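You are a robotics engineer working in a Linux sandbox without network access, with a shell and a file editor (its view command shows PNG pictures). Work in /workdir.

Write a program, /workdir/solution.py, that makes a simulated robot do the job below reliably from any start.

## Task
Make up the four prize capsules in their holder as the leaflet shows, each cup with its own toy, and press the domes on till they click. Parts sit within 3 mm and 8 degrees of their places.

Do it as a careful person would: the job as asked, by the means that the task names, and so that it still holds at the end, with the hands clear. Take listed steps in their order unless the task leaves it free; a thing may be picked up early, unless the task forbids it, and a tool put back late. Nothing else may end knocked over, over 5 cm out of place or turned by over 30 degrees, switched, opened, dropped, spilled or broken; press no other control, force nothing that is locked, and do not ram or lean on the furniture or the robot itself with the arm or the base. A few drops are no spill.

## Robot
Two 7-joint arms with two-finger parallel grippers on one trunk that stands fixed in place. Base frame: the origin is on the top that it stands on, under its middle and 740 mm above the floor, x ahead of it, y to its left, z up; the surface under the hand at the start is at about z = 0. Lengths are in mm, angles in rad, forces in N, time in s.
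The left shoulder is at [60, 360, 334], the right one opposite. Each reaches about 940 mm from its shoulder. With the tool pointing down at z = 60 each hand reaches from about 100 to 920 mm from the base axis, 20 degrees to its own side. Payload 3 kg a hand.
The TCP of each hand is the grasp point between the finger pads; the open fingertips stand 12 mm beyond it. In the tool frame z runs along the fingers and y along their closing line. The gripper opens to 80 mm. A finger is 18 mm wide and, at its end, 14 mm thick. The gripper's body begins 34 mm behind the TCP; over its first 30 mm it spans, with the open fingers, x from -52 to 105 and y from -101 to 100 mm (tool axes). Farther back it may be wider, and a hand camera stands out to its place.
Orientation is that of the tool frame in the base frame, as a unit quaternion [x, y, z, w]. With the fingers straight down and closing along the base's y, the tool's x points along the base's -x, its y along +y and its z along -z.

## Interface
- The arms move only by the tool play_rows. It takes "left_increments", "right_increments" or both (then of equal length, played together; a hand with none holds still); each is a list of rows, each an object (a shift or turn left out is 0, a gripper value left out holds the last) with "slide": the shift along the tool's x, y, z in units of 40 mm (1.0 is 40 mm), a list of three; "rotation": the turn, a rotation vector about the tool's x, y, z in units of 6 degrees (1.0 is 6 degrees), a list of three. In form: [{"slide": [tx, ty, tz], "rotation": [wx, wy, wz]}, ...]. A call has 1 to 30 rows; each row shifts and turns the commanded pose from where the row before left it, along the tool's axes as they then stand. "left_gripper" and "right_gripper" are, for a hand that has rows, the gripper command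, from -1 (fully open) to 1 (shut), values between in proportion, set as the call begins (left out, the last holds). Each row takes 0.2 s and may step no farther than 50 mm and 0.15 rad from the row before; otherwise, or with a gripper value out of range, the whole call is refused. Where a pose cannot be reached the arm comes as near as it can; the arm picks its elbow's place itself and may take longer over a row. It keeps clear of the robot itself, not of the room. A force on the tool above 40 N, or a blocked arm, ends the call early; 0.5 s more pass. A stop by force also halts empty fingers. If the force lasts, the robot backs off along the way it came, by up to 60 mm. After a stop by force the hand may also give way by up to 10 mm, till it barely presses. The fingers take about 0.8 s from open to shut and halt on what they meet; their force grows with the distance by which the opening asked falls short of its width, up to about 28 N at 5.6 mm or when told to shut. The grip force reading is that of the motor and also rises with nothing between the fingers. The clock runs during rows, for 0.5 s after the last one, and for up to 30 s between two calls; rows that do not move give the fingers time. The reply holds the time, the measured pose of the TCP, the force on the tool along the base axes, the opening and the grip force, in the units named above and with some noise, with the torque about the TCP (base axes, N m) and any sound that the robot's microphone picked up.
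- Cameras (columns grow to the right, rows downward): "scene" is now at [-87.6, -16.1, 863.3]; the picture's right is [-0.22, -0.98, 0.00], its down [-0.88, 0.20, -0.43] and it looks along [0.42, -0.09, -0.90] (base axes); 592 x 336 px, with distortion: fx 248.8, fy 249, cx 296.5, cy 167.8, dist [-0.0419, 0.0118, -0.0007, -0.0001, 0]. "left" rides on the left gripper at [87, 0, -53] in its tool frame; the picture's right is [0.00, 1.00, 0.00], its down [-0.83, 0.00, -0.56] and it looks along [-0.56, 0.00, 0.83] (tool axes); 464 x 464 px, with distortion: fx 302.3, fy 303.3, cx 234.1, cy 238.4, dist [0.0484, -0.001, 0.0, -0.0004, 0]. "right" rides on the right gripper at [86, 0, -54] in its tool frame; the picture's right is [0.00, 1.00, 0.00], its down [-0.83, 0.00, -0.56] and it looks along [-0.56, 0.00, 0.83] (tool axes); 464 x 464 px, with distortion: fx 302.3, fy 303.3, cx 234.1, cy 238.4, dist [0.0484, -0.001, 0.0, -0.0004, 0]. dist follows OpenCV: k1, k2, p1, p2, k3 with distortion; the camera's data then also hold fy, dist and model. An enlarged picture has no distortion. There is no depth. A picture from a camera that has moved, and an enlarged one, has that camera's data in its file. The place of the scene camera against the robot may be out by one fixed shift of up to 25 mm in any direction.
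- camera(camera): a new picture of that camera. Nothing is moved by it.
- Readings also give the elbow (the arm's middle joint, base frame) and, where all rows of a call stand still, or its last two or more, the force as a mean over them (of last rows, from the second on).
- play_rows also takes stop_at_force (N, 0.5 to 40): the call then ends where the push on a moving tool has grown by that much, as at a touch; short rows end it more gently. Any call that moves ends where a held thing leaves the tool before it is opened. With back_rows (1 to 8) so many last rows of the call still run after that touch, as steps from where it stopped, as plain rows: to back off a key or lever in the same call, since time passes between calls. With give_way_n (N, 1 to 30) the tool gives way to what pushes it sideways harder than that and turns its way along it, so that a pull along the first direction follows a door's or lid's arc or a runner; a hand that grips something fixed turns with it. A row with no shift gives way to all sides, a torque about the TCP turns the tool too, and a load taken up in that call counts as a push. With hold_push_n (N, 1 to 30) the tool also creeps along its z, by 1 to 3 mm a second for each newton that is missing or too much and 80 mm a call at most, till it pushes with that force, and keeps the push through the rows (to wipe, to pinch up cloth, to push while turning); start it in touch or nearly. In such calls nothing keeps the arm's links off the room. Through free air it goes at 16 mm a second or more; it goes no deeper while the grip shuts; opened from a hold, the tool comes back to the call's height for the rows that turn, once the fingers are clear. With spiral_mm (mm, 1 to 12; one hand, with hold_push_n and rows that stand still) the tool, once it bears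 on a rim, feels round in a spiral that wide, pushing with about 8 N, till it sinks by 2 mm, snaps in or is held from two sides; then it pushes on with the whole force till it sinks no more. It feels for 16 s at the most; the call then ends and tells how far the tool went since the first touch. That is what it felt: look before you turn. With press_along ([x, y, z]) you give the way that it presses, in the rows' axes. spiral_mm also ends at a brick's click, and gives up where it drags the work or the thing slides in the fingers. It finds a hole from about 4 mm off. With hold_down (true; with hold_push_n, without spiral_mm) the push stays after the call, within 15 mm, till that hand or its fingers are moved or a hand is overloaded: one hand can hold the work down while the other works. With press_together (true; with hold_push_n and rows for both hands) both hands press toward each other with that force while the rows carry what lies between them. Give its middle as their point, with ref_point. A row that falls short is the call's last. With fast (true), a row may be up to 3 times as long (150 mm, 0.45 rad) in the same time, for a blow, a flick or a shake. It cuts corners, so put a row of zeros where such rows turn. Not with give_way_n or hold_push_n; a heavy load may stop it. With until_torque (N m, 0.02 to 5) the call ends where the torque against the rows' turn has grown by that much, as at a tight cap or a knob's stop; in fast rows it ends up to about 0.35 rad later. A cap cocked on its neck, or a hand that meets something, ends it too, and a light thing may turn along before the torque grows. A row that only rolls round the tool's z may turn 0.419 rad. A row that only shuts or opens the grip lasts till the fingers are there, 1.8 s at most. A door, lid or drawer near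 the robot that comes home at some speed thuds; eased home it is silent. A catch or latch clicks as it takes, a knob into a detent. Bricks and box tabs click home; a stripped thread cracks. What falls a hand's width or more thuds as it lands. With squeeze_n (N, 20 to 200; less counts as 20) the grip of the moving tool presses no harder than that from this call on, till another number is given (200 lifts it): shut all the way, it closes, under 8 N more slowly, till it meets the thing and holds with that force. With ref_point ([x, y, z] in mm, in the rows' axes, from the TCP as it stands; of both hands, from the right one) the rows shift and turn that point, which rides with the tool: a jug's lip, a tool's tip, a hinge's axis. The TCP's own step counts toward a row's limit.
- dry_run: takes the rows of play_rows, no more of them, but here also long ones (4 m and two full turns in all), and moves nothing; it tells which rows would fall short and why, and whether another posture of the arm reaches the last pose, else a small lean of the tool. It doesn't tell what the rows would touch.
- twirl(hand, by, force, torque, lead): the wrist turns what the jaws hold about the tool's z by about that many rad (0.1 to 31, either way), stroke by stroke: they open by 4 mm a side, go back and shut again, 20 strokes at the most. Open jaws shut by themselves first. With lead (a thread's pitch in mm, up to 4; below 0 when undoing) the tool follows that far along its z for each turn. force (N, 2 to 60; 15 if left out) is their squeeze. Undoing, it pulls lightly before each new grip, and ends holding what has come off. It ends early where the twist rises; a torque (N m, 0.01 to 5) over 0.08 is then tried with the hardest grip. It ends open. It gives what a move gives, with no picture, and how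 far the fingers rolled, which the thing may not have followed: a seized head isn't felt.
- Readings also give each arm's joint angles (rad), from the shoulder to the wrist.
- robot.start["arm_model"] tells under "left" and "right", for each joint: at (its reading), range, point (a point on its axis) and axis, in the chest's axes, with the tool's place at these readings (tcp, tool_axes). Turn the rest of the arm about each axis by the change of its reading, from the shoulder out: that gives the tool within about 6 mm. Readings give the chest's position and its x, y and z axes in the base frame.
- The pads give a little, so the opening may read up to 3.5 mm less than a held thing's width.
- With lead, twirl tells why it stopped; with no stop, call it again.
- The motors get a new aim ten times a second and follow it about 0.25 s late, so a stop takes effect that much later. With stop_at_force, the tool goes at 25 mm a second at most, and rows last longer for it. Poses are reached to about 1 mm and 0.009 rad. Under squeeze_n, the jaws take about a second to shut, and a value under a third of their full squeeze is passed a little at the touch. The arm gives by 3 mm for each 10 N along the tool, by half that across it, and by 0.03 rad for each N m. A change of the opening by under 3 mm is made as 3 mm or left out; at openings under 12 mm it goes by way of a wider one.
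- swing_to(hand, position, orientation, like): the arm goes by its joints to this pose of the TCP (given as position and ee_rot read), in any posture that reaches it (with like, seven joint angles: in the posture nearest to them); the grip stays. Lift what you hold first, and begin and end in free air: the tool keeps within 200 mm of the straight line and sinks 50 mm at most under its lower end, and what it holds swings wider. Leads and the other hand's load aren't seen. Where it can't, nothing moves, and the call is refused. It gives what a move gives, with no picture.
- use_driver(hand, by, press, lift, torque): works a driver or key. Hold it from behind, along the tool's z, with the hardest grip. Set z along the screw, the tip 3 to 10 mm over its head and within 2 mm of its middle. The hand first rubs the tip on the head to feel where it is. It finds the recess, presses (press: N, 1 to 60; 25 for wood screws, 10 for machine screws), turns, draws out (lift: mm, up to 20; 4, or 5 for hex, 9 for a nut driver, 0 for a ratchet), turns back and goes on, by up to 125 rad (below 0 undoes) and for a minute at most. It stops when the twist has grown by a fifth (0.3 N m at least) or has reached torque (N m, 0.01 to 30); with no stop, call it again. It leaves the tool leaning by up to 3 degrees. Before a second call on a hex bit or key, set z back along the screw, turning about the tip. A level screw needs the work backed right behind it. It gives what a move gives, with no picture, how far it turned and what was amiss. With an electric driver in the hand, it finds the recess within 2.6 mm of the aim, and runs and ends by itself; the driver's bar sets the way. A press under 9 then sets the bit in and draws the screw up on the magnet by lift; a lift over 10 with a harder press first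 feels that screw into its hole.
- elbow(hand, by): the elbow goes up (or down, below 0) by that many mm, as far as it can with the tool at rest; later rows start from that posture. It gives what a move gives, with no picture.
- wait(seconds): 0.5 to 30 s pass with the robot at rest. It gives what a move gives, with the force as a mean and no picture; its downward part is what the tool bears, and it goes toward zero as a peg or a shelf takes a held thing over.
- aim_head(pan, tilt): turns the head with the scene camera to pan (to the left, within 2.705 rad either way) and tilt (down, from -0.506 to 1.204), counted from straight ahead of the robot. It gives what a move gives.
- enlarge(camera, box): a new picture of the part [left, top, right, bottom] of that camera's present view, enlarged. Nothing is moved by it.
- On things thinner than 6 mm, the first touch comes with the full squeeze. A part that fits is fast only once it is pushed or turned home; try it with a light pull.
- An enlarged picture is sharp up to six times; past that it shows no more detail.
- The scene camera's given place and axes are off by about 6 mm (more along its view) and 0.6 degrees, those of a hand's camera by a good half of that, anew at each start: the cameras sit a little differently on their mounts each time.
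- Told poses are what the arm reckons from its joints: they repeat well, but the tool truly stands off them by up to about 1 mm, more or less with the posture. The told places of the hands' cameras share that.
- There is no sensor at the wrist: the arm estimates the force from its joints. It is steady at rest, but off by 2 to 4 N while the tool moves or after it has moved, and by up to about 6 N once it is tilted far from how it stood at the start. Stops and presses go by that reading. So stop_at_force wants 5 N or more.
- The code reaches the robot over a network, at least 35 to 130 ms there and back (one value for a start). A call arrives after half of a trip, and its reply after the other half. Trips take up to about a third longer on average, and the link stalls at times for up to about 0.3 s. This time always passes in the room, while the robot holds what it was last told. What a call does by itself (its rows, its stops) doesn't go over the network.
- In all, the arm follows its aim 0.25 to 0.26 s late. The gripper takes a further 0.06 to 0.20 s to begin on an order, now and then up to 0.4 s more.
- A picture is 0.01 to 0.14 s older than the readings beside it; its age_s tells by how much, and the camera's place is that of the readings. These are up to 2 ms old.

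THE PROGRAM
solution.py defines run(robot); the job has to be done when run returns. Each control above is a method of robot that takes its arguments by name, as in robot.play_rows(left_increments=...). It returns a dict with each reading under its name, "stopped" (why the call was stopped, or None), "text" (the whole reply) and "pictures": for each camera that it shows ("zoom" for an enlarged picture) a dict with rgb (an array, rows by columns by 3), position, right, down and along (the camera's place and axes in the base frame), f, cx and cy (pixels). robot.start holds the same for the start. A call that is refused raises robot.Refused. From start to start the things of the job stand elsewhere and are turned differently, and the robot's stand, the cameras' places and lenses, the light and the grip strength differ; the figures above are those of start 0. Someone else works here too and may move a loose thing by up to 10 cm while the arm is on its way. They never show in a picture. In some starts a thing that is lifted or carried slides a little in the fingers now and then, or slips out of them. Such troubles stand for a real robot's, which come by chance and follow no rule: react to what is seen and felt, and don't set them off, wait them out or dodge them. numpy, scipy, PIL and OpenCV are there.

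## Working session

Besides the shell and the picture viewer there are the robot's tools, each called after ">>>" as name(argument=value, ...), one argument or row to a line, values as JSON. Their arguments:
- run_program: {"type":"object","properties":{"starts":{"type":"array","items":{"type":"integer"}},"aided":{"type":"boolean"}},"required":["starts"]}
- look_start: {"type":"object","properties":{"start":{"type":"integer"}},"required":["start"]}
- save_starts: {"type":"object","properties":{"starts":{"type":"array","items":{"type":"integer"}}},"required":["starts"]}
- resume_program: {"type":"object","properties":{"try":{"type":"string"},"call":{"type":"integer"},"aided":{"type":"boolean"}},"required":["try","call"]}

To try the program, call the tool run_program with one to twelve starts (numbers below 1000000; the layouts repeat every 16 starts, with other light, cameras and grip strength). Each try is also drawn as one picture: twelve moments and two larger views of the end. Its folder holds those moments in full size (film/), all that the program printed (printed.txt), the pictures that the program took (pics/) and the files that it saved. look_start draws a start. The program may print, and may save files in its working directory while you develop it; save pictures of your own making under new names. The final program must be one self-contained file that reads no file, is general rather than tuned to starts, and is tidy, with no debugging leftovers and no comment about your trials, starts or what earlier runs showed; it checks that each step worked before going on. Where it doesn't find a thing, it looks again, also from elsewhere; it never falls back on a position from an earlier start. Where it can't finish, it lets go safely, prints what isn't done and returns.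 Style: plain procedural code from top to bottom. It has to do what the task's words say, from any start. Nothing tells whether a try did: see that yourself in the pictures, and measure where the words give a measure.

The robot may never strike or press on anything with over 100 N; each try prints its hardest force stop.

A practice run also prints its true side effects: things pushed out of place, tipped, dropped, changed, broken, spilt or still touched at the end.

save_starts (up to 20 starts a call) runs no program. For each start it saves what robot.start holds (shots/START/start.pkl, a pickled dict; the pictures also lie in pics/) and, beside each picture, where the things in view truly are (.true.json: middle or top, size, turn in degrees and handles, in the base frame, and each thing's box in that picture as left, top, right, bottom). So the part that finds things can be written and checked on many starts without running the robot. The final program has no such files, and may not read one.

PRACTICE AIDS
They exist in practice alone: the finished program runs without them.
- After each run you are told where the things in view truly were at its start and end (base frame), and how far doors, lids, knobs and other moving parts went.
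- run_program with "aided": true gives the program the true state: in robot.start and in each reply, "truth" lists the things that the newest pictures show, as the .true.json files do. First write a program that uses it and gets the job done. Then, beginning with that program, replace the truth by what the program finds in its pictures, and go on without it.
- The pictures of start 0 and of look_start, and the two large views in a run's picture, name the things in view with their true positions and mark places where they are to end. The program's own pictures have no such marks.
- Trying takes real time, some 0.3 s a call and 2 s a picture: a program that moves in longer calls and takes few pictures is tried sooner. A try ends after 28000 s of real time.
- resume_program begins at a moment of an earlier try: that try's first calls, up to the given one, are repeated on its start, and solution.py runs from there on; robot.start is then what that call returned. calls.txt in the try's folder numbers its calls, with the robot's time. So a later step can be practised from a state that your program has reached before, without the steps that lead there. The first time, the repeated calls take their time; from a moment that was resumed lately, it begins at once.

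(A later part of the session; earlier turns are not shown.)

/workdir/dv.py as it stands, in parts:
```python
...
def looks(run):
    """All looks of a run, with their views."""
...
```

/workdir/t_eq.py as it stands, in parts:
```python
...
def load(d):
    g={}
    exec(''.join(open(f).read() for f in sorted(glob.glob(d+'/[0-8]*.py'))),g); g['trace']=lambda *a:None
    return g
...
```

>>> run_program(
  starts=[74,75,76,77,78,79,80,81,82,83,84,85],
  aided=true,
)

```text
start 74: the program ran to its end; ended at 502 s after 352 calls; force stops 0; side effects: none; picture: runs/057_start74/film.png
truly, at the start (base frame, mm): pink capsule cup middle [257.0, 98.0, 13.0], turned -170.0 degrees; toy doll middle [469.0, -59.0, 16.0], turned -37.0 degrees; blue capsule cup middle [320.0, 425.0, 13.0], turned -54.0 degrees; toy cat middle [456.0, 64.0, 18.0], turned -99.0 degrees; orange capsule cup middle [436.0, 255.0, 13.0], turned 116.0 degrees; toy chick middle [422.0, -129.0, 16.0], turned -62.0 degrees; purple capsule cup middle [189.0, 218.0, 13.0], turned 127.0 degrees; toy frog middle [148.0, 38.0, 15.0], turned -135.0 degrees; clear capsule dome middle [425.0, -420.0, 16.0], turned 149.0 degrees; clear capsule dome middle [173.0, -211.0, 16.0], turned 71.0 degrees; clear capsule dome middle [267.0, -167.0, 16.0], turned -180.0 degrees; clear capsule dome middle [269.0, -301.0, 16.0], turned 69.0 degrees; capsule leaflet middle [623.0, -8.0, 133.0], turned -88.0 degrees
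truly, at the end (base frame, mm): pink capsule cup middle [340.0, 90.0, 25.0], turned -170.0 degrees; toy doll middle [341.0, 92.0, 32.0], turned -90.0 degrees; blue capsule cup middle [340.0, 11.0, 25.0], turned 81.0 degrees; toy cat middle [341.0, 10.0, 34.0], turned -91.0 degrees; orange capsule cup middle [340.0, -69.0, 25.0], turned 101.0 degrees; toy chick middle [339.0, -70.0, 32.0], turned -91.0 degrees; purple capsule cup middle [340.0, -150.0, 25.0], turned 66.0 degrees; toy frog middle [339.0, -151.0, 31.0], turned -90.0 degrees; clear capsule dome middle [340.0, -150.0, 50.0], turned 165.0 degrees; clear capsule dome middle [340.0, 11.0, 50.0], turned 130.0 degrees; clear capsule dome middle [340.0, 90.0, 50.0], turned -135.0 degrees; clear capsule dome middle [340.0, -69.0, 50.0], turned 144.0 degrees

start 75: the program ran to its end; ended at 781 s after 497 calls; force stops 0; side effects: none; picture: runs/057_start75/film.png
truly, at the start (base frame, mm): pink capsule cup middle [423.0, 281.0, 13.0], turned -76.0 degrees; toy doll middle [333.0, -154.0, 16.0], turned 162.0 degrees; blue capsule cup middle [433.0, 142.0, 13.0], turned -175.0 degrees; toy cat middle [473.0, 37.0, 18.0], turned -103.0 degrees; orange capsule cup middle [44.0, 148.0, 13.0], turned 172.0 degrees; toy chick middle [204.0, 173.0, 16.0], turned -58.0 degrees; purple capsule cup middle [511.0, 379.0, 13.0], turned 102.0 degrees; toy frog middle [450.0, -31.0, 15.0], turned -83.0 degrees; clear capsule dome middle [209.0, 58.0, 16.0], turned -41.0 degrees; clear capsule dome middle [255.0, -274.0, 16.0], turned 118.0 degrees; clear capsule dome middle [404.0, -189.0, 16.0], turned 42.0 degrees; clear capsule dome middle [117.0, -177.0, 16.0], turned 58.0 degrees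; capsule leaflet middle [621.0, -46.0, 133.0], turned -95.0 degrees; gift box leaflet middle [901.0, 430.0, 133.0], turned 90.0 degrees
truly, at the end (base frame, mm): pink capsule cup middle [341.0, 190.0, 25.0], turned -45.0 degrees; toy doll middle [340.0, 190.0, 32.0], turned -90.0 degrees; blue capsule cup middle [341.0, 110.0, 25.0], turned -159.0 degrees; toy cat middle [341.0, 109.0, 34.0], turned -91.0 degrees; orange capsule cup middle [339.0, 30.0, 25.0], turned -24.0 degrees; toy chick middle [340.0, 29.0, 32.0], turned -90.0 degrees; purple capsule cup middle [340.0, -50.0, 25.0], turned 88.0 degrees; toy frog middle [340.0, -42.0, 31.0], turned -81.0 degrees; clear capsule dome middle [341.0, 190.0, 50.0], turned -26.0 degrees; clear capsule dome middle [255.0, -274.0, 16.0], turned 118.0 degrees; clear capsule dome middle [341.0, 110.0, 50.0], turned 102.0 degrees; clear capsule dome middle [339.0, 30.0, 50.0], turned 118.0 degrees; dish cloth middle [551.0, -799.0, 41.0], its own corners [[392.0, -954.0, 41.0], [695.0, -957.0, 42.0], [703.0, -653.0, 41.0], [401.0, -651.0, 41.0]], 100% lying open
Not done: capsule 4 from the left lacks its frog, dome. The frog: it can't be found.

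start 76: the program ran to its end; ended at 508 s after 372 calls; force stops 0; side effects: none; picture: runs/057_start76/film.png
truly, at the start (base frame, mm): pink capsule cup middle [241.0, 226.0, 13.0], turned -121.0 degrees; blue capsule cup middle [336.0, 318.0, 13.0], turned 21.0 degrees; toy cat middle [432.0, -223.0, 18.0], turned 48.0 degrees; orange capsule cup middle [435.0, 86.0, 13.0], turned 164.0 degrees; toy chick middle [264.0, -124.0, 16.0], turned -76.0 degrees; purple capsule cup middle [110.0, 47.0, 13.0], turned 175.0 degrees; toy frog middle [185.0, -26.0, 15.0], turned -153.0 degrees; clear capsule dome middle [455.0, -288.0, 16.0], turned 75.0 degrees; clear capsule dome middle [435.0, -114.0, 16.0], turned -67.0 degrees; clear capsule dome middle [160.0, -190.0, 16.0], turned 21.0 degrees; capsule leaflet middle [630.0, -213.0, 133.0], turned -91.0 degrees; gift box leaflet middle [901.0, 230.0, 133.0], turned 90.0 degrees
truly, at the end (base frame, mm): pink capsule cup middle [340.0, -10.0, 25.0], turned 179.0 degrees; toy doll middle [341.0, -11.0, 32.0], turned -91.0 degrees; blue capsule cup middle [340.0, -90.0, 25.0], turned 66.0 degrees; toy cat middle [340.0, -90.0, 34.0], turned -90.0 degrees; orange capsule cup middle [340.0, -170.0, 25.0], turned 165.0 degrees; toy chick middle [340.0, -170.0, 32.0], turned -92.0 degrees; purple capsule cup middle [340.0, -249.0, 25.0], turned -110.0 degrees; toy frog middle [341.0, -249.0, 31.0], turned -90.0 degrees; clear capsule dome middle [340.0, -170.0, 50.0], turned 14.0 degrees; clear capsule dome middle [340.0, -249.0, 50.0], turned -23.0 degrees; clear capsule dome middle [340.0, -10.0, 50.0], turned 51.0 degrees; clear capsule dome middle [340.0, -90.0, 50.0], turned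 65.0 degrees

start 77: the program ran to its end; ended at 8 s after 5 calls; force stops 0; side effects: none; picture: runs/057_start77/film.png
truly, at the start (base frame, mm): pink capsule cup middle [81.0, 93.0, 13.0], turned -43.0 degrees; blue capsule cup middle [444.0, 70.0, 13.0], turned -176.0 degrees; toy cat middle [518.0, 377.0, 18.0], turned -159.0 degrees; orange capsule cup middle [433.0, 288.0, 13.0], turned 9.0 degrees; purple capsule cup middle [246.0, 430.0, 13.0], turned 5.0 degrees; toy frog middle [234.0, 263.0, 15.0], turned 78.0 degrees; clear capsule dome middle [185.0, -147.0, 16.0], turned 89.0 degrees; capsule leaflet middle [625.0, 97.0, 133.0], turned -83.0 degrees
truly, at the end (base frame, mm): pink capsule cup middle [81.0, 93.0, 13.0], turned -43.0 degrees; blue capsule cup middle [444.0, 70.0, 13.0], turned -176.0 degrees; toy cat middle [518.0, 377.0, 18.0], turned -159.0 degrees; orange capsule cup middle [433.0, 288.0, 13.0], turned 9.0 degrees; purple capsule cup middle [246.0, 430.0, 13.0], turned 5.0 degrees; toy frog middle [234.0, 263.0, 15.0], turned 78.0 degrees; clear capsule dome middle [185.0, -147.0, 16.0], turned 89.0 degrees; dish cloth middle [551.0, -799.0, 41.0], its own corners [[392.0, -954.0, 41.0], [695.0, -957.0, 42.0], [703.0, -653.0, 41.0], [401.0, -651.0, 41.0]], 100% lying open
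Nothing is done: no such method.

start 78: the program ran to its end; ended at 585 s after 400 calls; force stops 0; side effects: none; picture: runs/057_start78/film.png
truly, at the start (base frame, mm): pink capsule cup middle [434.0, 397.0, 13.0], turned 24.0 degrees; toy doll middle [253.0, 74.0, 16.0], turned 46.0 degrees; blue capsule cup middle [134.0, 115.0, 13.0], turned -17.0 degrees; toy cat middle [421.0, -197.0, 18.0], turned 151.0 degrees; orange capsule cup middle [69.0, 217.0, 13.0], turned -150.0 degrees; toy chick middle [233.0, -138.0, 16.0], turned -104.0 degrees; purple capsule cup middle [471.0, 305.0, 13.0], turned 128.0 degrees; toy frog middle [183.0, -90.0, 15.0], turned -168.0 degrees; clear capsule dome middle [183.0, -209.0, 16.0], turned 71.0 degrees; clear capsule dome middle [275.0, -468.0, 16.0], turned 178.0 degrees; clear capsule dome middle [434.0, -33.0, 16.0], turned -105.0 degrees; clear capsule dome middle [391.0, -345.0, 16.0], turned -81.0 degrees; capsule leaflet middle [616.0, 7.0, 133.0], turned -101.0 degrees
truly, at the end (base frame, mm): pink capsule cup middle [340.0, 90.0, 25.0], turned 9.0 degrees; toy doll middle [339.0, 90.0, 32.0], turned -91.0 degrees; blue capsule cup middle [339.0, 10.0, 25.0], turned -48.0 degrees; toy cat middle [340.0, 10.0, 34.0], turned -90.0 degrees; orange capsule cup middle [340.0, -71.0, 25.0], turned 157.0 degrees; toy chick middle [341.0, -70.0, 32.0], turned -91.0 degrees; purple capsule cup middle [340.0, -150.0, 25.0], turned 113.0 degrees; toy frog middle [341.0, -150.0, 31.0], turned -89.0 degrees; clear capsule dome middle [339.0, 10.0, 50.0], turned 131.0 degrees; clear capsule dome middle [340.0, -150.0, 50.0], turned -47.0 degrees; clear capsule dome middle [340.0, 90.0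, 50.0], turned 14.0 degrees; clear capsule dome middle [340.0, -71.0, 50.0], turned -9.0 degrees

start 79: the program ran to its end; ended at 662 s after 461 calls; force stops 0; side effects: none; picture: runs/057_start79/film.png
truly, at the start (base frame, mm): pink capsule cup middle [399.0, 330.0, 13.0], turned -4.0 degrees; toy doll middle [425.0, 107.0, 16.0], turned -68.0 degrees; blue capsule cup middle [92.0, 183.0, 13.0], turned 76.0 degrees; toy cat middle [397.0, 402.0, 18.0], turned -30.0 degrees; orange capsule cup middle [208.0, 142.0, 13.0], turned 81.0 degrees; toy chick middle [264.0, 35.0, 16.0], turned -99.0 degrees; purple capsule cup middle [189.0, 278.0, 13.0], turned 106.0 degrees; toy frog middle [438.0, 238.0, 15.0], turned 78.0 degrees; clear capsule dome middle [428.0, 5.0, 16.0], turned 66.0 degrees; clear capsule dome middle [251.0, -258.0, 16.0], turned -152.0 degrees; clear capsule dome middle [390.0, -211.0, 16.0], turned -116.0 degrees; clear capsule dome middle [248.0, -392.0, 16.0], turned -59.0 degrees; capsule leaflet middle [599.0, 13.0, 133.0], turned -91.0 degrees
truly, at the end (base frame, mm): pink capsule cup middle [339.0, 190.0, 25.0], turned -4.0 degrees; toy doll middle [340.0, 190.0, 32.0], turned -92.0 degrees; blue capsule cup middle [339.0, 110.0, 25.0], turned 46.0 degrees; toy cat middle [339.0, 110.0, 34.0], turned -91.0 degrees; orange capsule cup middle [340.0, 30.0, 25.0], turned 66.0 degrees; toy chick middle [339.0, 29.0, 32.0], turned -91.0 degrees; purple capsule cup middle [340.0, -50.0, 25.0], turned 52.0 degrees; toy frog middle [340.0, -50.0, 31.0], turned -89.0 degrees; clear capsule dome middle [339.0, 190.0, 50.0], turned 80.0 degrees; clear capsule dome middle [340.0, 30.0, 50.0], turned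 -92.0 degrees; clear capsule dome middle [339.0, 110.0, 50.0], turned -117.0 degrees; clear capsule dome middle [340.0, -50.0, 50.0], turned 150.0 degrees; dish cloth middle [551.0, -799.0, 41.0], its own corners [[393.0, -954.0, 41.0], [696.0, -957.0, 42.0], [704.0, -653.0, 41.0], [401.0, -651.0, 41.0]], 100% lying open

start 80: the program ran to its end; ended at 637 s after 425 calls; force stops 0; side effects: none; picture: runs/057_start80/film.png
truly, at the start (base frame, mm): pink capsule cup middle [82.0, 184.0, 13.0], turned 34.0 degrees; toy doll middle [198.0, -45.0, 16.0], turned 23.0 degrees; blue capsule cup middle [312.0, 185.0, 13.0], turned 163.0 degrees; toy cat middle [306.0, 258.0, 18.0], turned 10.0 degrees; orange capsule cup middle [229.0, 289.0, 13.0], turned -108.0 degrees; toy chick middle [118.0, -204.0, 16.0], turned 118.0 degrees; purple capsule cup middle [391.0, 300.0, 13.0], turned -136.0 degrees; toy frog middle [197.0, 8.0, 15.0], turned 126.0 degrees; clear capsule dome middle [216.0, -342.0, 16.0], turned 37.0 degrees; clear capsule dome middle [400.0, -273.0, 16.0], turned 149.0 degrees; clear capsule dome middle [82.0, -117.0, 16.0], turned 34.0 degrees; clear capsule dome middle [193.0, -434.0, 16.0], turned -82.0 degrees; capsule leaflet middle [575.0, 34.0, 133.0], turned -83.0 degrees; gift box leaflet middle [851.0, 280.0, 133.0], turned 90.0 degrees
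truly, at the end (base frame, mm): pink capsule cup middle [291.0, 41.0, 25.0], turned -11.0 degrees; toy doll middle [291.0, 39.0, 32.0], turned -91.0 degrees; blue capsule cup middle [290.0, -40.0, 25.0], turned 179.0 degrees; toy cat middle [290.0, -40.0, 34.0], turned -90.0 degrees; orange capsule cup middle [290.0, -120.0, 25.0], turned 161.0 degrees; toy chick middle [290.0, -120.0, 32.0], turned -91.0 degrees; purple capsule cup middle [291.0, -200.0, 25.0], turned -151.0 degrees; toy frog middle [289.0, -200.0, 31.0], turned -90.0 degrees; clear capsule dome middle [290.0, -120.0, 50.0], turned 135.0 degrees; clear capsule dome middle [290.0, -40.0, 50.0], turned 119.0 degrees; clear capsule dome middle [291.0, 41.0, 50.0], turned 169.0 degrees; clear capsule dome middle [291.0, -200.0, 50.0], turned -179.0 degrees

start 81: the program ran to its end; ended at 548 s after 387 calls; force stops 0; side effects: none; picture: runs/057_start81/film.png
truly, at the start (base frame, mm): pink capsule cup middle [233.0, 306.0, 13.0], turned 98.0 degrees; toy doll middle [262.0, -239.0, 16.0], turned 16.0 degrees; blue capsule cup middle [210.0, 135.0, 13.0], turned -11.0 degrees; toy cat middle [176.0, -242.0, 18.0], turned 148.0 degrees; orange capsule cup middle [445.0, -29.0, 13.0], turned -89.0 degrees; toy chick middle [367.0, -490.0, 16.0], turned -82.0 degrees; purple capsule cup middle [210.0, -93.0, 13.0], turned 52.0 degrees; toy frog middle [405.0, -182.0, 15.0], turned -104.0 degrees; clear capsule dome middle [428.0, -462.0, 16.0], turned -180.0 degrees; clear capsule dome middle [284.0, -431.0, 16.0], turned 121.0 degrees; clear capsule dome middle [395.0, -591.0, 16.0], turned -163.0 degrees; capsule leaflet middle [619.0, -154.0, 133.0], turned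 -89.0 degrees
truly, at the end (base frame, mm): pink capsule cup middle [340.0, -10.0, 25.0], turned -7.0 degrees; toy doll middle [339.0, -10.0, 32.0], turned -90.0 degrees; blue capsule cup middle [340.0, -89.0, 25.0], turned -27.0 degrees; toy cat middle [341.0, -88.0, 34.0], turned -89.0 degrees; orange capsule cup middle [340.0, -170.0, 25.0], turned -104.0 degrees; toy chick middle [342.0, -171.0, 32.0], turned -94.0 degrees; purple capsule cup middle [341.0, -250.0, 25.0], turned 82.0 degrees; toy frog middle [341.0, -250.0, 31.0], turned -90.0 degrees; clear capsule dome middle [340.0, -10.0, 50.0], turned 39.0 degrees; clear capsule dome middle [340.0, -170.0, 50.0], turned -90.0 degrees; clear capsule dome middle [340.0, -89.0, 50.0], turned -11.0 degrees; clear capsule dome middle [341.0, -250.0, 50.0], turned -133.0 degrees

start 82: the program ran to its end; ended at 564 s after 394 calls; force stops 0; side effects: none; picture: runs/057_start82/film.png
truly, at the start (base frame, mm): pink capsule cup middle [413.0, 207.0, 13.0], turned 65.0 degrees; toy doll middle [412.0, -326.0, 16.0], turned -104.0 degrees; blue capsule cup middle [484.0, 336.0, 13.0], turned -51.0 degrees; toy cat middle [473.0, 81.0, 18.0], turned 173.0 degrees; orange capsule cup middle [241.0, 124.0, 13.0], turned -25.0 degrees; toy chick middle [222.0, -39.0, 16.0], turned 14.0 degrees; purple capsule cup middle [283.0, 261.0, 13.0], turned -164.0 degrees; toy frog middle [481.0, 134.0, 15.0], turned 174.0 degrees; clear capsule dome middle [262.0, -409.0, 16.0], turned 126.0 degrees; clear capsule dome middle [175.0, -198.0, 16.0], turned 146.0 degrees; clear capsule dome middle [448.0, -25.0, 16.0], turned -136.0 degrees; clear capsule dome middle [406.0, -538.0,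 16.0], turned 43.0 degrees; capsule leaflet middle [632.0, -27.0, 133.0], turned -88.0 degrees; gift box leaflet middle [901.0, 280.0, 133.0], turned 90.0 degrees
truly, at the end (base frame, mm): pink capsule cup middle [340.0, 40.0, 25.0], turned 95.0 degrees; toy doll middle [341.0, 40.0, 32.0], turned -91.0 degrees; blue capsule cup middle [340.0, -40.0, 25.0], turned -66.0 degrees; toy cat middle [340.0, -40.0, 34.0], turned -90.0 degrees; orange capsule cup middle [339.0, -120.0, 25.0], turned -25.0 degrees; toy chick middle [340.0, -120.0, 32.0], turned -91.0 degrees; purple capsule cup middle [340.0, -199.0, 25.0], turned 137.0 degrees; toy frog middle [340.0, -200.0, 31.0], turned -91.0 degrees; clear capsule dome middle [339.0, -120.0, 50.0], turned -10.0 degrees; clear capsule dome middle [340.0, -40.0, 50.0], turned -169.0 degrees; clear capsule dome middle [340.0, 40.0, 50.0], turned -151.0 degrees; clear capsule dome middle [340.0, -199.0, 50.0], turned 73.0 degrees

start 83: the program ran to its end; ended at 708 s after 474 calls; force stops 0; side effects: none; picture: runs/057_start83/film.png
truly, at the start (base frame, mm): pink capsule cup middle [180.0, -80.0, 13.0], turned -157.0 degrees; toy doll middle [229.0, 125.0, 16.0], turned 54.0 degrees; blue capsule cup middle [310.0, 155.0, 13.0], turned -140.0 degrees; toy cat middle [235.0, -264.0, 18.0], turned -169.0 degrees; orange capsule cup middle [314.0, 339.0, 13.0], turned 96.0 degrees; purple capsule cup middle [444.0, -117.0, 13.0], turned 71.0 degrees; toy frog middle [93.0, 215.0, 15.0], turned -27.0 degrees; clear capsule dome middle [447.0, -353.0, 16.0], turned 132.0 degrees; clear capsule dome middle [273.0, -200.0, 16.0], turned -87.0 degrees; clear capsule dome middle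 [447.0, -255.0, 16.0], turned -158.0 degrees; capsule leaflet middle [632.0, -41.0, 133.0], turned -95.0 degrees
truly, at the end (base frame, mm): pink capsule cup middle [340.0, -9.0, 25.0], turned -128.0 degrees; toy doll middle [341.0, -9.0, 32.0], turned -90.0 degrees; blue capsule cup middle [340.0, -90.0, 25.0], turned -121.0 degrees; toy cat middle [341.0, -90.0, 34.0], turned -89.0 degrees; orange capsule cup middle [340.0, -171.0, 25.0], turned 141.0 degrees; toy chick middle [340.0, -170.0, 32.0], turned -91.0 degrees; purple capsule cup middle [340.0, -250.0, 25.0], turned 55.0 degrees; toy frog middle [340.0, -250.0, 31.0], turned -91.0 degrees; clear capsule dome middle [340.0, -171.0, 50.0], turned 146.0 degrees; clear capsule dome middle [340.0, -9.0, 50.0], turned -58.0 degrees; clear capsule dome middle [340.0, -90.0, 50.0], turned -170.0 degrees; clear capsule dome middle [340.0, -250.0, 50.0], turned 15.0 degrees

start 84: the program ran to its end; ended at 655 s after 435 calls; force stops 0; side effects: none; picture: runs/057_start84/film.png
truly, at the start (base frame, mm): pink capsule cup middle [472.0, 117.0, 13.0], turned -42.0 degrees; toy doll middle [256.0, -126.0, 16.0], turned -85.0 degrees; blue capsule cup middle [175.0, 4.0, 13.0], turned -136.0 degrees; toy cat middle [269.0, -25.0, 18.0], turned -21.0 degrees; orange capsule cup middle [429.0, -102.0, 13.0], turned 145.0 degrees; purple capsule cup middle [175.0, 261.0, 13.0], turned -96.0 degrees; toy frog middle [239.0, -208.0, 15.0], turned -13.0 degrees; clear capsule dome middle [277.0, -377.0, 16.0], turned -28.0 degrees; clear capsule dome middle [438.0, -273.0, 16.0], turned 34.0 degrees; clear capsule dome middle [173.0, -101.0, 16.0], turned -152.0 degrees; clear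 capsule dome middle [377.0, -432.0, 16.0], turned -120.0 degrees; capsule leaflet middle [624.0, -155.0, 133.0], turned -96.0 degrees; gift box leaflet middle [901.0, 230.0, 133.0], turned 90.0 degrees
truly, at the end (base frame, mm): pink capsule cup middle [340.0, -10.0, 25.0], turned -116.0 degrees; toy doll middle [340.0, -10.0, 32.0], turned -90.0 degrees; blue capsule cup middle [340.0, -91.0, 25.0], turned -150.0 degrees; toy cat middle [340.0, -91.0, 34.0], turned -90.0 degrees; orange capsule cup middle [341.0, -170.0, 25.0], turned 146.0 degrees; toy chick middle [340.0, -170.0, 32.0], turned -90.0 degrees; purple capsule cup middle [340.0, -250.0, 25.0], turned 164.0 degrees; toy frog middle [340.0, -250.0, 31.0], turned -91.0 degrees; clear capsule dome middle [341.0, -170.0, 50.0], turned -13.0 degrees; clear capsule dome middle [340.0, -91.0, 50.0], turned -27.0 degrees; clear capsule dome middle [340.0, -10.0, 50.0], turned -136.0 degrees; clear capsule dome middle [340.0, -250.0, 50.0], turned -90.0 degrees

start 85: the program ran to its end; ended at 1481 s after 902 calls; force stops 0; side effects: none; picture: runs/057_start85/film.png
truly, at the start (base frame, mm): pink capsule cup middle [217.0, 192.0, 13.0], turned -25.0 degrees; toy doll middle [441.0, -195.0, 16.0], turned 13.0 degrees; blue capsule cup middle [428.0, 73.0, 13.0], turned -120.0 degrees; toy cat middle [130.0, -204.0, 18.0], turned -153.0 degrees; orange capsule cup middle [318.0, 124.0, 13.0], turned -47.0 degrees; toy chick middle [194.0, -335.0, 16.0], turned 66.0 degrees; purple capsule cup middle [248.0, -148.0, 13.0], turned -75.0 degrees; toy frog middle [439.0, -41.0, 15.0], turned -47.0 degrees; clear capsule dome middle [433.0, -486.0, 16.0], turned 76.0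 degrees; clear capsule dome middle [244.0, -263.0, 16.0], turned -140.0 degrees; clear capsule dome middle [442.0, -336.0, 16.0], turned -108.0 degrees; capsule leaflet middle [621.0, -170.0, 133.0], turned -98.0 degrees
truly, at the end (base frame, mm): pink capsule cup middle [340.0, -110.0, 25.0], turned -85.0 degrees; toy doll middle [341.0, -110.0, 32.0], turned -90.0 degrees; blue capsule cup middle [340.0, -189.0, 25.0], turned -120.0 degrees; toy cat middle [340.0, -190.0, 34.0], turned -96.0 degrees; orange capsule cup middle [341.0, -270.0, 25.0], turned -32.0 degrees; toy chick middle [341.0, -270.0, 32.0], turned -91.0 degrees; purple capsule cup middle [340.0, -350.0, 25.0], turned -90.0 degrees; toy frog middle [340.0, -349.0, 31.0], turned -89.0 degrees; clear capsule dome middle [340.0, -350.0, 50.0], turned -14.0 degrees; clear capsule dome middle [340.0, -110.0, 50.0], turned -154.0 degrees; clear capsule dome middle [341.0, -270.0, 50.0], turned -63.0 degrees
Not done: capsule 2 from the left lacks its cat, dome. The cat: it can't be found.
```

```bash
cd /workdir; ls runs/057_start77 runs/057_start77/pics; cat runs/057_start77/calls.txt; cat runs/057_start77/trace.txt | cut -c1-200; cat runs/057_start77/printed.txt; echo ---; head -12 runs/055_start61/calls.txt; python3 - <<'EOF'
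import pickle
with open('/workdir/runs/057_start77/looks.pkl','rb') as h: print(len(h.read()))
EOF
```

```text
runs/057_start77:
calls.txt
film
film.png
looks.pkl
pics
printed.txt
solution.py
trace.txt

runs/057_start77/pics:
000_left.json
000_left.png
000_right.json
000_right.png
000_scene.json
000_scene.png
1 1.6 s play_rows
2 3.5 s play_rows
3 5.7 s swing_to
4 7.9 s swing_to
[4] route 1
[6] swing left [514. 589. 426.] [ 0.38 -0.25 -0.83  2.02  0.    1.29  0.  ] [ 0.38 -0.25 -0.83  2.02  0.    1.29  0.  ] None
[6] route 1
[8] swing right [ 514. -589.  426.] [ 0.38 -0.25 -0.83  2.02  0.    1.29  0.  ] [ 0.38 -0.25 -0.83  2.02 -0.    1.29  0.  ] None
Nothing is done: no such method.
---
1 2.4 s play_rows
2 5.3 s play_rows
3 7.6 s swing_to
4 10.0 s swing_to
5 11.1 s aim_head
6 11.1 s camera
7 11.2 s enlarge
8 11.2 s enlarge
9 11.3 s enlarge
10 11.3 s enlarge
11 11.4 s enlarge
12 11.4 s enlarge
0
```

```bash
cd /workdir && grep -a -n "frog" runs/057_start75/trace.txt | sed 's/  */ /g' | cut -c1-150 | sed -n 2,32p; echo; grep -a -n "cat\|nudged\|NOTE" runs/057_start85/trace.txt | grep -av calib | sed 's/  */ /g' | cut -c1-150 | sed -n 2,62p
```

```text
223:[332] ===== frog 3 [446.5 -30. 0. ]
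226:[334] sight frog 0.78 [1.5 0. ]
227:[334] face frog [450.62 -30.77 0. ] -173.5 True | err [0.62 0.23 0. ] tilt 0 yaw err -0.5
230:[336] sight frog 0.78 [-1.5 0. ]
231:[336] face frog [449.79 -30.66 0. ] -172.9 True | err [-0.21 0.34 0. ] tilt 0 yaw err 0.1
232:[342] face frog [450.45 -30.47 0. ] -172.7 True | err [0.45 0.53 0. ] tilt 0 yaw err 0.3
238:[348] face frog [340.01 -50.18 60.9 ] -179.7 True | err [ 1.01 -0.18 -0.1 ] tilt 0 yaw err -0.7
240:[348] over frog [340.01 -50.18 60.9 ] -179.7 0 | err [ 1.01 -0.18 -0.1 ] tilt 0 yaw err -0.7
244:[356] face frog [340.63 -42.26 16. ] -171.1 True | err [ 0.63 -0.26 0. ] tilt 0 yaw err -0.1
247:[356] sits frog [ 0.15 7.67 -0. ] -8.64
248:[356] ===== frog 3 [340.63 -42.26 16. ]
251:[358] face frog [340.63 -42.26 16. ] -171.1 False | err [ 0.63 -0.26 0. ] tilt 0 yaw err -0.1
254:[360] face frog [340.69 -42.48 16. ] -172.0 True | err [ 0.69 -0.48 0. ] tilt 0 yaw err -1.0
257:[360] sits frog [ 0.13 7.34 -0. ] -7.75
258:[360] SET RIGHT frog -7.75 [-0.13 -7.34 0. ] -21.2
259:[364] ===== frog 3 [340.69 -42.48 16. ]
262:[365] face frog [340.6 -42.5 16. ] -171.5 True | err [ 0.6 -0.5 0. ] tilt 0 yaw err -0.5
265:[365] sits frog [ 0.08 7.45 -0. ] -8.23
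266:[365] SET RIGHT frog -8.23 [-0.08 -7.45 0. ] -22.01
267:[368] ===== frog 3 [340.6 -42.5 16. ]
270:[369] face frog [340.57 -42.55 16. ] -171.8 True | err [ 0.57 -0.55 0. ] tilt 0 yaw err -0.8
273:[369] sits frog [ 0.16 7.4 -0. ] -7.93
274:[369] SET RIGHT frog -7.93 [-0.16 -7.4 0. ] -21.56
275:[372] ===== frog 3 [340.57 -42.55 16. ]
278:[374] face frog [340.64 -42.59 16. ] -171.8 True | err [ 0.64 -0.59 0. ] tilt 0 yaw err -0.8
281:[374] sits frog [ 0.19 7.4 -0. ] -7.99
282:[374] SET RIGHT frog -7.99 [-0.19 -7.4 0. ] -21.56
283:[377] ===== frog 3 [340.64 -42.59 16. ]
286:[378] face frog [340.62 -42.58 16. ] -171.8 True | err [ 0.62 -0.58 0. ] tilt 0 yaw err -0.8
289:[378] sits frog [ 0.18 7.41 -0. ] -7.99
290:[378] SET RIGHT frog -7.99 [-0.18 -7.41 0. ] -21.56

164:[237] nudged 21.7 [-0.3 0.05 35.3 ] 0.1
172:[247] ===== cat 1 [ 131.5 -204. 0. ]
178:[255] sight cat 0.96 [-1.5 -9. ]
179:[255] face cat [ 130.28 -203.45 0. ] 115.4 True | err [0.28 0.55 0. ] tilt 0 yaw err -1.6
182:[257] sight cat 0.93 [ -1.5 -10.5]
183:[257] face cat [ 130.11 -204.12 0. ] 115.5 True | err [ 0.11 -0.12 0. ] tilt 0 yaw err -1.5
184:[264] face cat [ 129.85 -203.91 0. ] 115.6 True | err [-0.15 0.09 0. ] tilt 0 yaw err -1.4
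190:[270] face cat [ 340.28 -188.95 57.4 ] -173.2 True | err [-0.72 1.05 -0.6 ] tilt 0 yaw err 5.8
192:[270] over cat [ 340.28 -188.95 57.4 ] -173.2 0 | err [-0.72 1.05 -0.6 ] tilt 0 yaw err 5.8
195:[280] face cat [ 339.49 -189.14 16. ] 179.9 False | err [-0.51 0.86 0. ] tilt 0 yaw err 5.9
196:[280] ===== cat 1 [ 339.49 -189.14 16. ]
199:[282] face cat [ 339.39 -190.08 16. ] 174.2 True | err [-0.61 -0.08 0. ] tilt 0 yaw err 0.2
202:[282] sits cat [-0.32 -0.29 0. ] 5.56
203:[282] SET RIGHT cat 5.56 [ 0.32 0.29 -0. ] 0.11
204:[284] ===== cat 1 [ 339.39 -190.08 16. ]
207:[286] face cat [ 339.19 -189.98 16. ] 173.9 True | err [-0.81 0.02 0. ] tilt 0 yaw err -0.1
210:[286] sits cat [-0.41 -0.32 0. ] 5.85
211:[286] SET RIGHT cat 5.85 [ 0.41 0.32 -0. ] -5.62
212:[289] ===== cat 1 [ 339.19 -189.98 16. ]
215:[290] face cat [ 339.11 -189.98 16. ] 174.0 True | err [-0.89 0.02 0. ] tilt 0 yaw err -0.0
218:[290] sits cat [-0.35 -0.35 0. ] 5.84
219:[290] SET RIGHT cat 5.84 [ 0.35 0.35 -0. ] -5.96
220:[294] ===== cat 1 [ 339.11 -189.98 16. ]
223:[295] face cat [ 339.17 -189.93 16. ] 174.1 True | err [-0.83 0.07 0. ] tilt 0 yaw err 0.1
226:[295] sits cat [-0.29 -0.33 0. ] 5.66
227:[295] SET RIGHT cat 5.66 [ 0.29 0.33 -0. ] -5.96
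228:[298] ===== cat 1 [ 339.17 -189.93 16. ]
231:[299] face cat [ 339.18 -189.92 16. ] 174.1 True | err [-0.82 0.08 0. ] tilt 0 yaw err 0.1
234:[299] sits cat [-0.27 -0.31 0. ] 5.65
235:[299] SET RIGHT cat 5.65 [ 0.27 0.31 -0. ] -5.96
236:[302] ===== cat 1 [ 339.18 -189.92 16. ]
239:[304] face cat [ 339.16 -189.93 16. ] 174.1 True | err [-0.84 0.07 0. ] tilt 0 yaw err 0.1
242:[304] sits cat [-0.3 -0.33 0. ] 5.71
243:[304] SET RIGHT cat 5.71 [ 0.3 0.33 -0. ] -5.96
244:[307] ===== cat 1 [ 339.16 -189.93 16. ]
247:[308] face cat [ 339.16 -189.93 16. ] 174.1 True | err [-0.84 0.07 0. ] tilt 0 yaw err 0.1
250:[308] sits cat [-0.31 -0.32 0. ] 5.68
251:[308] SET RIGHT cat 5.68 [ 0.31 0.32 -0. ] -5.96
252:[312] ===== cat 1 [ 339.16 -189.93 16. ]
255:[313] face cat [ 339.2 -189.95 16. ] 174.0 True | err [-0.8 0.05 0. ] tilt 0 yaw err -0.0
258:[313] sits cat [-0.25 -0.35 0. ] 5.79
259:[313] SET RIGHT cat 5.79 [ 0.25 0.35 -0. ] -5.96
260:[316] ===== cat 1 [ 339.2 -189.95 16. ]
263:[317] face cat [ 339.16 -189.93 16. ] 174.1 True | err [-0.84 0.07 0. ] tilt 0 yaw err 0.1
266:[317] sits cat [-0.3 -0.32 0. ] 5.71
267:[317] SET RIGHT cat 5.71 [ 0.3 0.32 -0. ] -5.96
268:[320] ===== cat 1 [ 339.16 -189.93 16. ]
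271:[322] face cat [ 339.16 -189.93 16. ] 174.1 True | err [-0.84 0.07 0. ] tilt 0 yaw err 0.1
274:[322] sits cat [-0.3 -0.32 0. ] 5.72
275:[322] SET RIGHT cat 5.72 [ 0.3 0.32 -0. ] -5.96
276:[325] ===== cat 1 [ 339.16 -189.93 16. ]
279:[326] face cat [ 339.17 -189.93 16. ] 174.1 True | err [-0.83 0.07 0. ] tilt 0 yaw err 0.1
282:[326] sits cat [-0.3 -0.31 0. ] 5.72
283:[326] SET RIGHT cat 5.72 [ 0.3 0.31 -0. ] -5.96
284:[330] ===== cat 1 [ 339.17 -189.93 16. ]
287:[331] face cat [ 339.17 -189.93 16. ] 174.1 True | err [-0.83 0.07 0. ] tilt 0 yaw err 0.1
290:[331] sits cat [-0.29 -0.32 0. ] 5.68
291:[331] SET RIGHT cat 5.68 [ 0.29 0.32 -0. ] -5.96
292:[334] ===== cat 1 [ 339.17 -189.93 16. ]
295:[335] face cat [ 339.16 -189.93 16. ] 174.1 True | err [-0.84 0.07 0. ] tilt 0 yaw err 0.1
298:[335] sits cat [-0.3 -0.32 0. ] 5.73
```

>>> save_starts(
  starts=[77],
)

```text
shots/77: start.pkl, pics/000_scene.true.json, pics/000_right.true.json, pics/000_left.true.json
```

View /workdir/runs/057_start77/pics/000_scene.png

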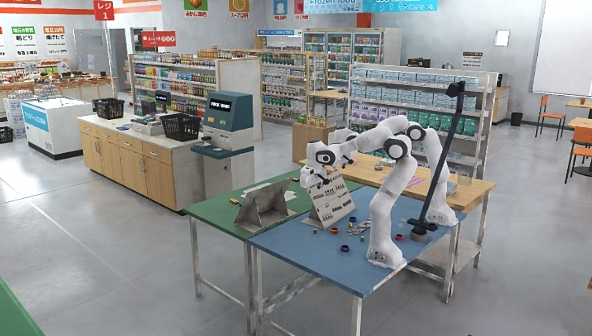

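```bash
cd /workdir && cat runs/057_start77/pics/000_scene.json; echo; cat runs/055_start61/pics/000_scene.json; echo; python3 - <<'EOF'
import glob,json
import numpy as np
rows=[]
for f in sorted(glob.glob('runs/0[45]*/pics/000_scene.json')):
    j=json.load(open(f)); rows.append((f.split('/')[1],np.round(j['position']),np.round(j['along'],2)))
P=np.array([r[1] for r in rows]); print(len(rows),P.min(0),P.max(0))
m=np.median(P,0)
for r in rows:
    if np.linalg.norm(r[1]-m)>60: print(r)
EOF
```

```text
{"position": [-1026.3, 2275.6, 1230.6], "right": [-0.737, -0.6759, 0.0], "down": [-0.2086, 0.2274, -0.9512], "along": [0.643, -0.701, -0.3086], "f": 427.3, "cx": 296.5, "cy": 167.8, "fy": 427.8, "dist": [-0.0419, 0.0118, -0.0007, -0.0001, 0], "model": "radial", "age_s": 0.038}
{"position": [-87.8, 9.3, 862.3], "right": [0.1287, -0.9917, 0.0], "down": [-0.9026, -0.1171, -0.4142], "along": [0.4108, 0.0533, -0.9102], "f": 213.7, "cx": 296.5, "cy": 167.8, "fy": 213.9, "dist": [-0.0419, 0.0118, -0.0007, -0.0001, 0], "model": "radial", "age_s": 0.021}
90 [-1026.   -43.   858.] [ -78. 2276. 1231.]
('057_start77', array([-1026.,  2276.,  1231.]), array([ 0.64, -0.7 , -0.31]))
```

```bash
cd /workdir; python3 - <<'EOF'
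import pickle
a=pickle.load(open('shots/77/start.pkl','rb')); b=pickle.load(open('shots/13/start.pkl','rb'))
print(set(a)^set(b)); print(a['text'][:1500]); print({k:v for k,v in a['pictures']['left'].items() if k!='rgb'})
EOF
ls shots | tr '\n' ' '
```

```text
{'head pan, tilt'}
t: 0.0
left_position: [440.5, 487.5, 350.3]
left_ee_rot: [0.0, 1.0, 0.0, 0.0]
left_wrist_force: [0.0, 0.0, 0.0]
left_ft_torque: [0.0, 0.0, 0.0]
left_finger_gap: 80.2
left_grasp_force: 0.0
left_joint angles: [-0.333, -0.464, 0.009, 2.494, 0.005, 1.112, -0.328]
left_elbow: [-3.9, 337.1, 654.1]
right_position: [620.0, 0.1, 319.5]
right_ee_rot: [0.0, 1.0, 0.0, 0.0]
right_wrist_force: [0.0, 0.0, 0.0]
right_ft_torque: [0.0, 0.0, 0.0]
right_finger_gap: 80.2
right_grasp_force: 0.1
right_joint angles: [0.504, 0.372, 0.079, 1.595, -0.031, 1.175, 0.59]
right_elbow: [225.1, -262.0, 598.0]
chest position: [-0.1, -0.1, 334.1]
chest axes: [[1.0, 0.0, 0.0], [0.0, 1.0, 0.0], [0.0, 0.0, 1.0]]
{'position': array([352.5, 487.4, 404.5]), 'right': array([-5.e-04,  1.e+00,  5.e-04]), 'down': array([8.279e-01, 1.000e-04, 5.607e-01]), 'along': array([ 5.607e-01,  7.000e-04, -8.279e-01]), 'f': 302.3, 'cx': 234.1, 'cy': 238.4, 'fy': 303.3, 'dist': array([ 0.0484, -0.001 ,  0.    , -0.0004,  0.    ]), 'model': 'radial', 'age_s': 0.03}
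0 1 10 11 12 13 14 15 2 3 4 5 6 7 77 8 9 
```

>>> save_starts(
  starts=[100,101,102,103,104,105,106,107,108,109,110,111,112,113,114,115,116,117,118,119],
)

```text
shots/100: start.pkl, pics/000_scene.true.json, pics/000_right.true.json, pics/000_left.true.json
shots/101: start.pkl, pics/000_scene.true.json, pics/000_right.true.json, pics/000_left.true.json
shots/102: start.pkl, pics/000_scene.true.json, pics/000_right.true.json, pics/000_left.true.json
shots/103: start.pkl, pics/000_scene.true.json, pics/000_right.true.json, pics/000_left.true.json
shots/104: start.pkl, pics/000_scene.true.json, pics/000_right.true.json, pics/000_left.true.json
shots/105: start.pkl, pics/000_scene.true.json, pics/000_right.true.json, pics/000_left.true.json
shots/106: start.pkl, pics/000_scene.true.json, pics/000_right.true.json, pics/000_left.true.json
shots/107: start.pkl, pics/000_scene.true.json, pics/000_right.true.json, pics/000_left.true.json
shots/108: start.pkl, pics/000_scene.true.json, pics/000_right.true.json, pics/000_left.true.json
shots/109: start.pkl, pics/000_scene.true.json, pics/000_right.true.json, pics/000_left.true.json
shots/110: start.pkl, pics/000_scene.true.json, pics/000_right.true.json, pics/000_left.true.json
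shots/111: start.pkl, pics/000_scene.true.json, pics/000_right.true.json, pics/000_left.true.json
shots/112: start.pkl, pics/000_scene.true.json, pics/000_right.true.json, pics/000_left.true.json
shots/113: start.pkl, pics/000_scene.true.json, pics/000_right.true.json, pics/000_left.true.json
shots/114: start.pkl, pics/000_scene.true.json, pics/000_right.true.json, pics/000_left.true.json
shots/115: start.pkl, pics/000_scene.true.json, pics/000_right.true.json, pics/000_left.true.json
shots/116: start.pkl, pics/000_scene.true.json, pics/000_right.true.json, pics/000_left.true.json
shots/117: start.pkl, pics/000_scene.true.json, pics/000_right.true.json, pics/000_left.true.json
shots/118: start.pkl, pics/000_scene.true.json, pics/000_right.true.json, pics/000_left.true.json
shots/119: start.pkl, pics/000_scene.true.json, pics/000_right.true.json, pics/000_left.true.json
```

>>> save_starts(
  starts=[120,121,122,123,124,125,126,127,128,129,130,131,132,133,134,135,136,137,138,139],
)

```text
shots/120: start.pkl, pics/000_scene.true.json, pics/000_right.true.json, pics/000_left.true.json
shots/121: start.pkl, pics/000_scene.true.json, pics/000_right.true.json, pics/000_left.true.json
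shots/122: start.pkl, pics/000_scene.true.json, pics/000_right.true.json, pics/000_left.true.json
shots/123: start.pkl, pics/000_scene.true.json, pics/000_right.true.json, pics/000_left.true.json
shots/124: start.pkl, pics/000_scene.true.json, pics/000_right.true.json, pics/000_left.true.json
shots/125: start.pkl, pics/000_scene.true.json, pics/000_right.true.json, pics/000_left.true.json
shots/126: start.pkl, pics/000_scene.true.json, pics/000_right.true.json, pics/000_left.true.json
shots/127: start.pkl, pics/000_scene.true.json, pics/000_right.true.json, pics/000_left.true.json
shots/128: start.pkl, pics/000_scene.true.json, pics/000_right.true.json, pics/000_left.true.json
shots/129: start.pkl, pics/000_scene.true.json, pics/000_right.true.json, pics/000_left.true.json
shots/130: start.pkl, pics/000_scene.true.json, pics/000_right.true.json, pics/000_left.true.json
shots/131: start.pkl, pics/000_scene.true.json, pics/000_right.true.json, pics/000_left.true.json
shots/132: start.pkl, pics/000_scene.true.json, pics/000_right.true.json, pics/000_left.true.json
shots/133: start.pkl, pics/000_scene.true.json, pics/000_right.true.json, pics/000_left.true.json
shots/134: start.pkl, pics/000_scene.true.json, pics/000_right.true.json, pics/000_left.true.json
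shots/135: start.pkl, pics/000_scene.true.json, pics/000_right.true.json, pics/000_left.true.json
shots/136: start.pkl, pics/000_scene.true.json, pics/000_right.true.json, pics/000_left.true.json
shots/137: start.pkl, pics/000_scene.true.json, pics/000_right.true.json, pics/000_left.true.json
shots/138: start.pkl, pics/000_scene.true.json, pics/000_right.true.json, pics/000_left.true.json
shots/139: start.pkl, pics/000_scene.true.json, pics/000_right.true.json, pics/000_left.true.json
```

```bash
cd /workdir && cat > t_var.py <<'EOF'
import pickle,glob,sys
import numpy as np
n=0; F=[]; H=[]
for d in sorted(glob.glob('shots/*'),key=lambda d:int(d.split('/')[1])):
    s=pickle.load(open(d+'/start.pkl','rb')); p=s['pictures']['scene']; n+=1
    H.append([s['pictures'][h]['f'] for h in ('left','right')]+list(s['pictures']['left']['rgb'].shape[:2])+list(p['rgb'].shape[:2])+list(s['chest position'])+list(s['left_position'])+list(s['right_position']))
    if 'head pan, tilt' not in s or np.linalg.norm(p['position']-[-87,0,862])>80: print(d,np.round(p['position']),np.round(p['along'],2),p['f'],'head pan, tilt' in s)
    else: F.append(p['f'])
print(n,'head f',min(F),max(F)); H=np.array(H); print(H.min(0),H.max(0))
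EOF
python3 t_var.py
```

```text
shots/77 [-1026.  2276.  1231.] [ 0.64 -0.7  -0.31] 427.3 False
57 head f 210.0 292.4
[ 3.023e+02  3.023e+02  4.640e+02  4.640e+02  3.360e+02  5.920e+02
 -2.000e-01 -3.000e-01  3.338e+02  3.625e+02 -9.260e+01  2.453e+02
  3.488e+02 -5.783e+02  2.435e+02] [3.023e+02 3.023e+02 4.640e+02 4.640e+02 3.360e+02 5.920e+02 2.000e-01
 3.000e-01 3.342e+02 6.629e+02 5.448e+02 3.505e+02 6.617e+02 9.500e+01
 3.508e+02]
```

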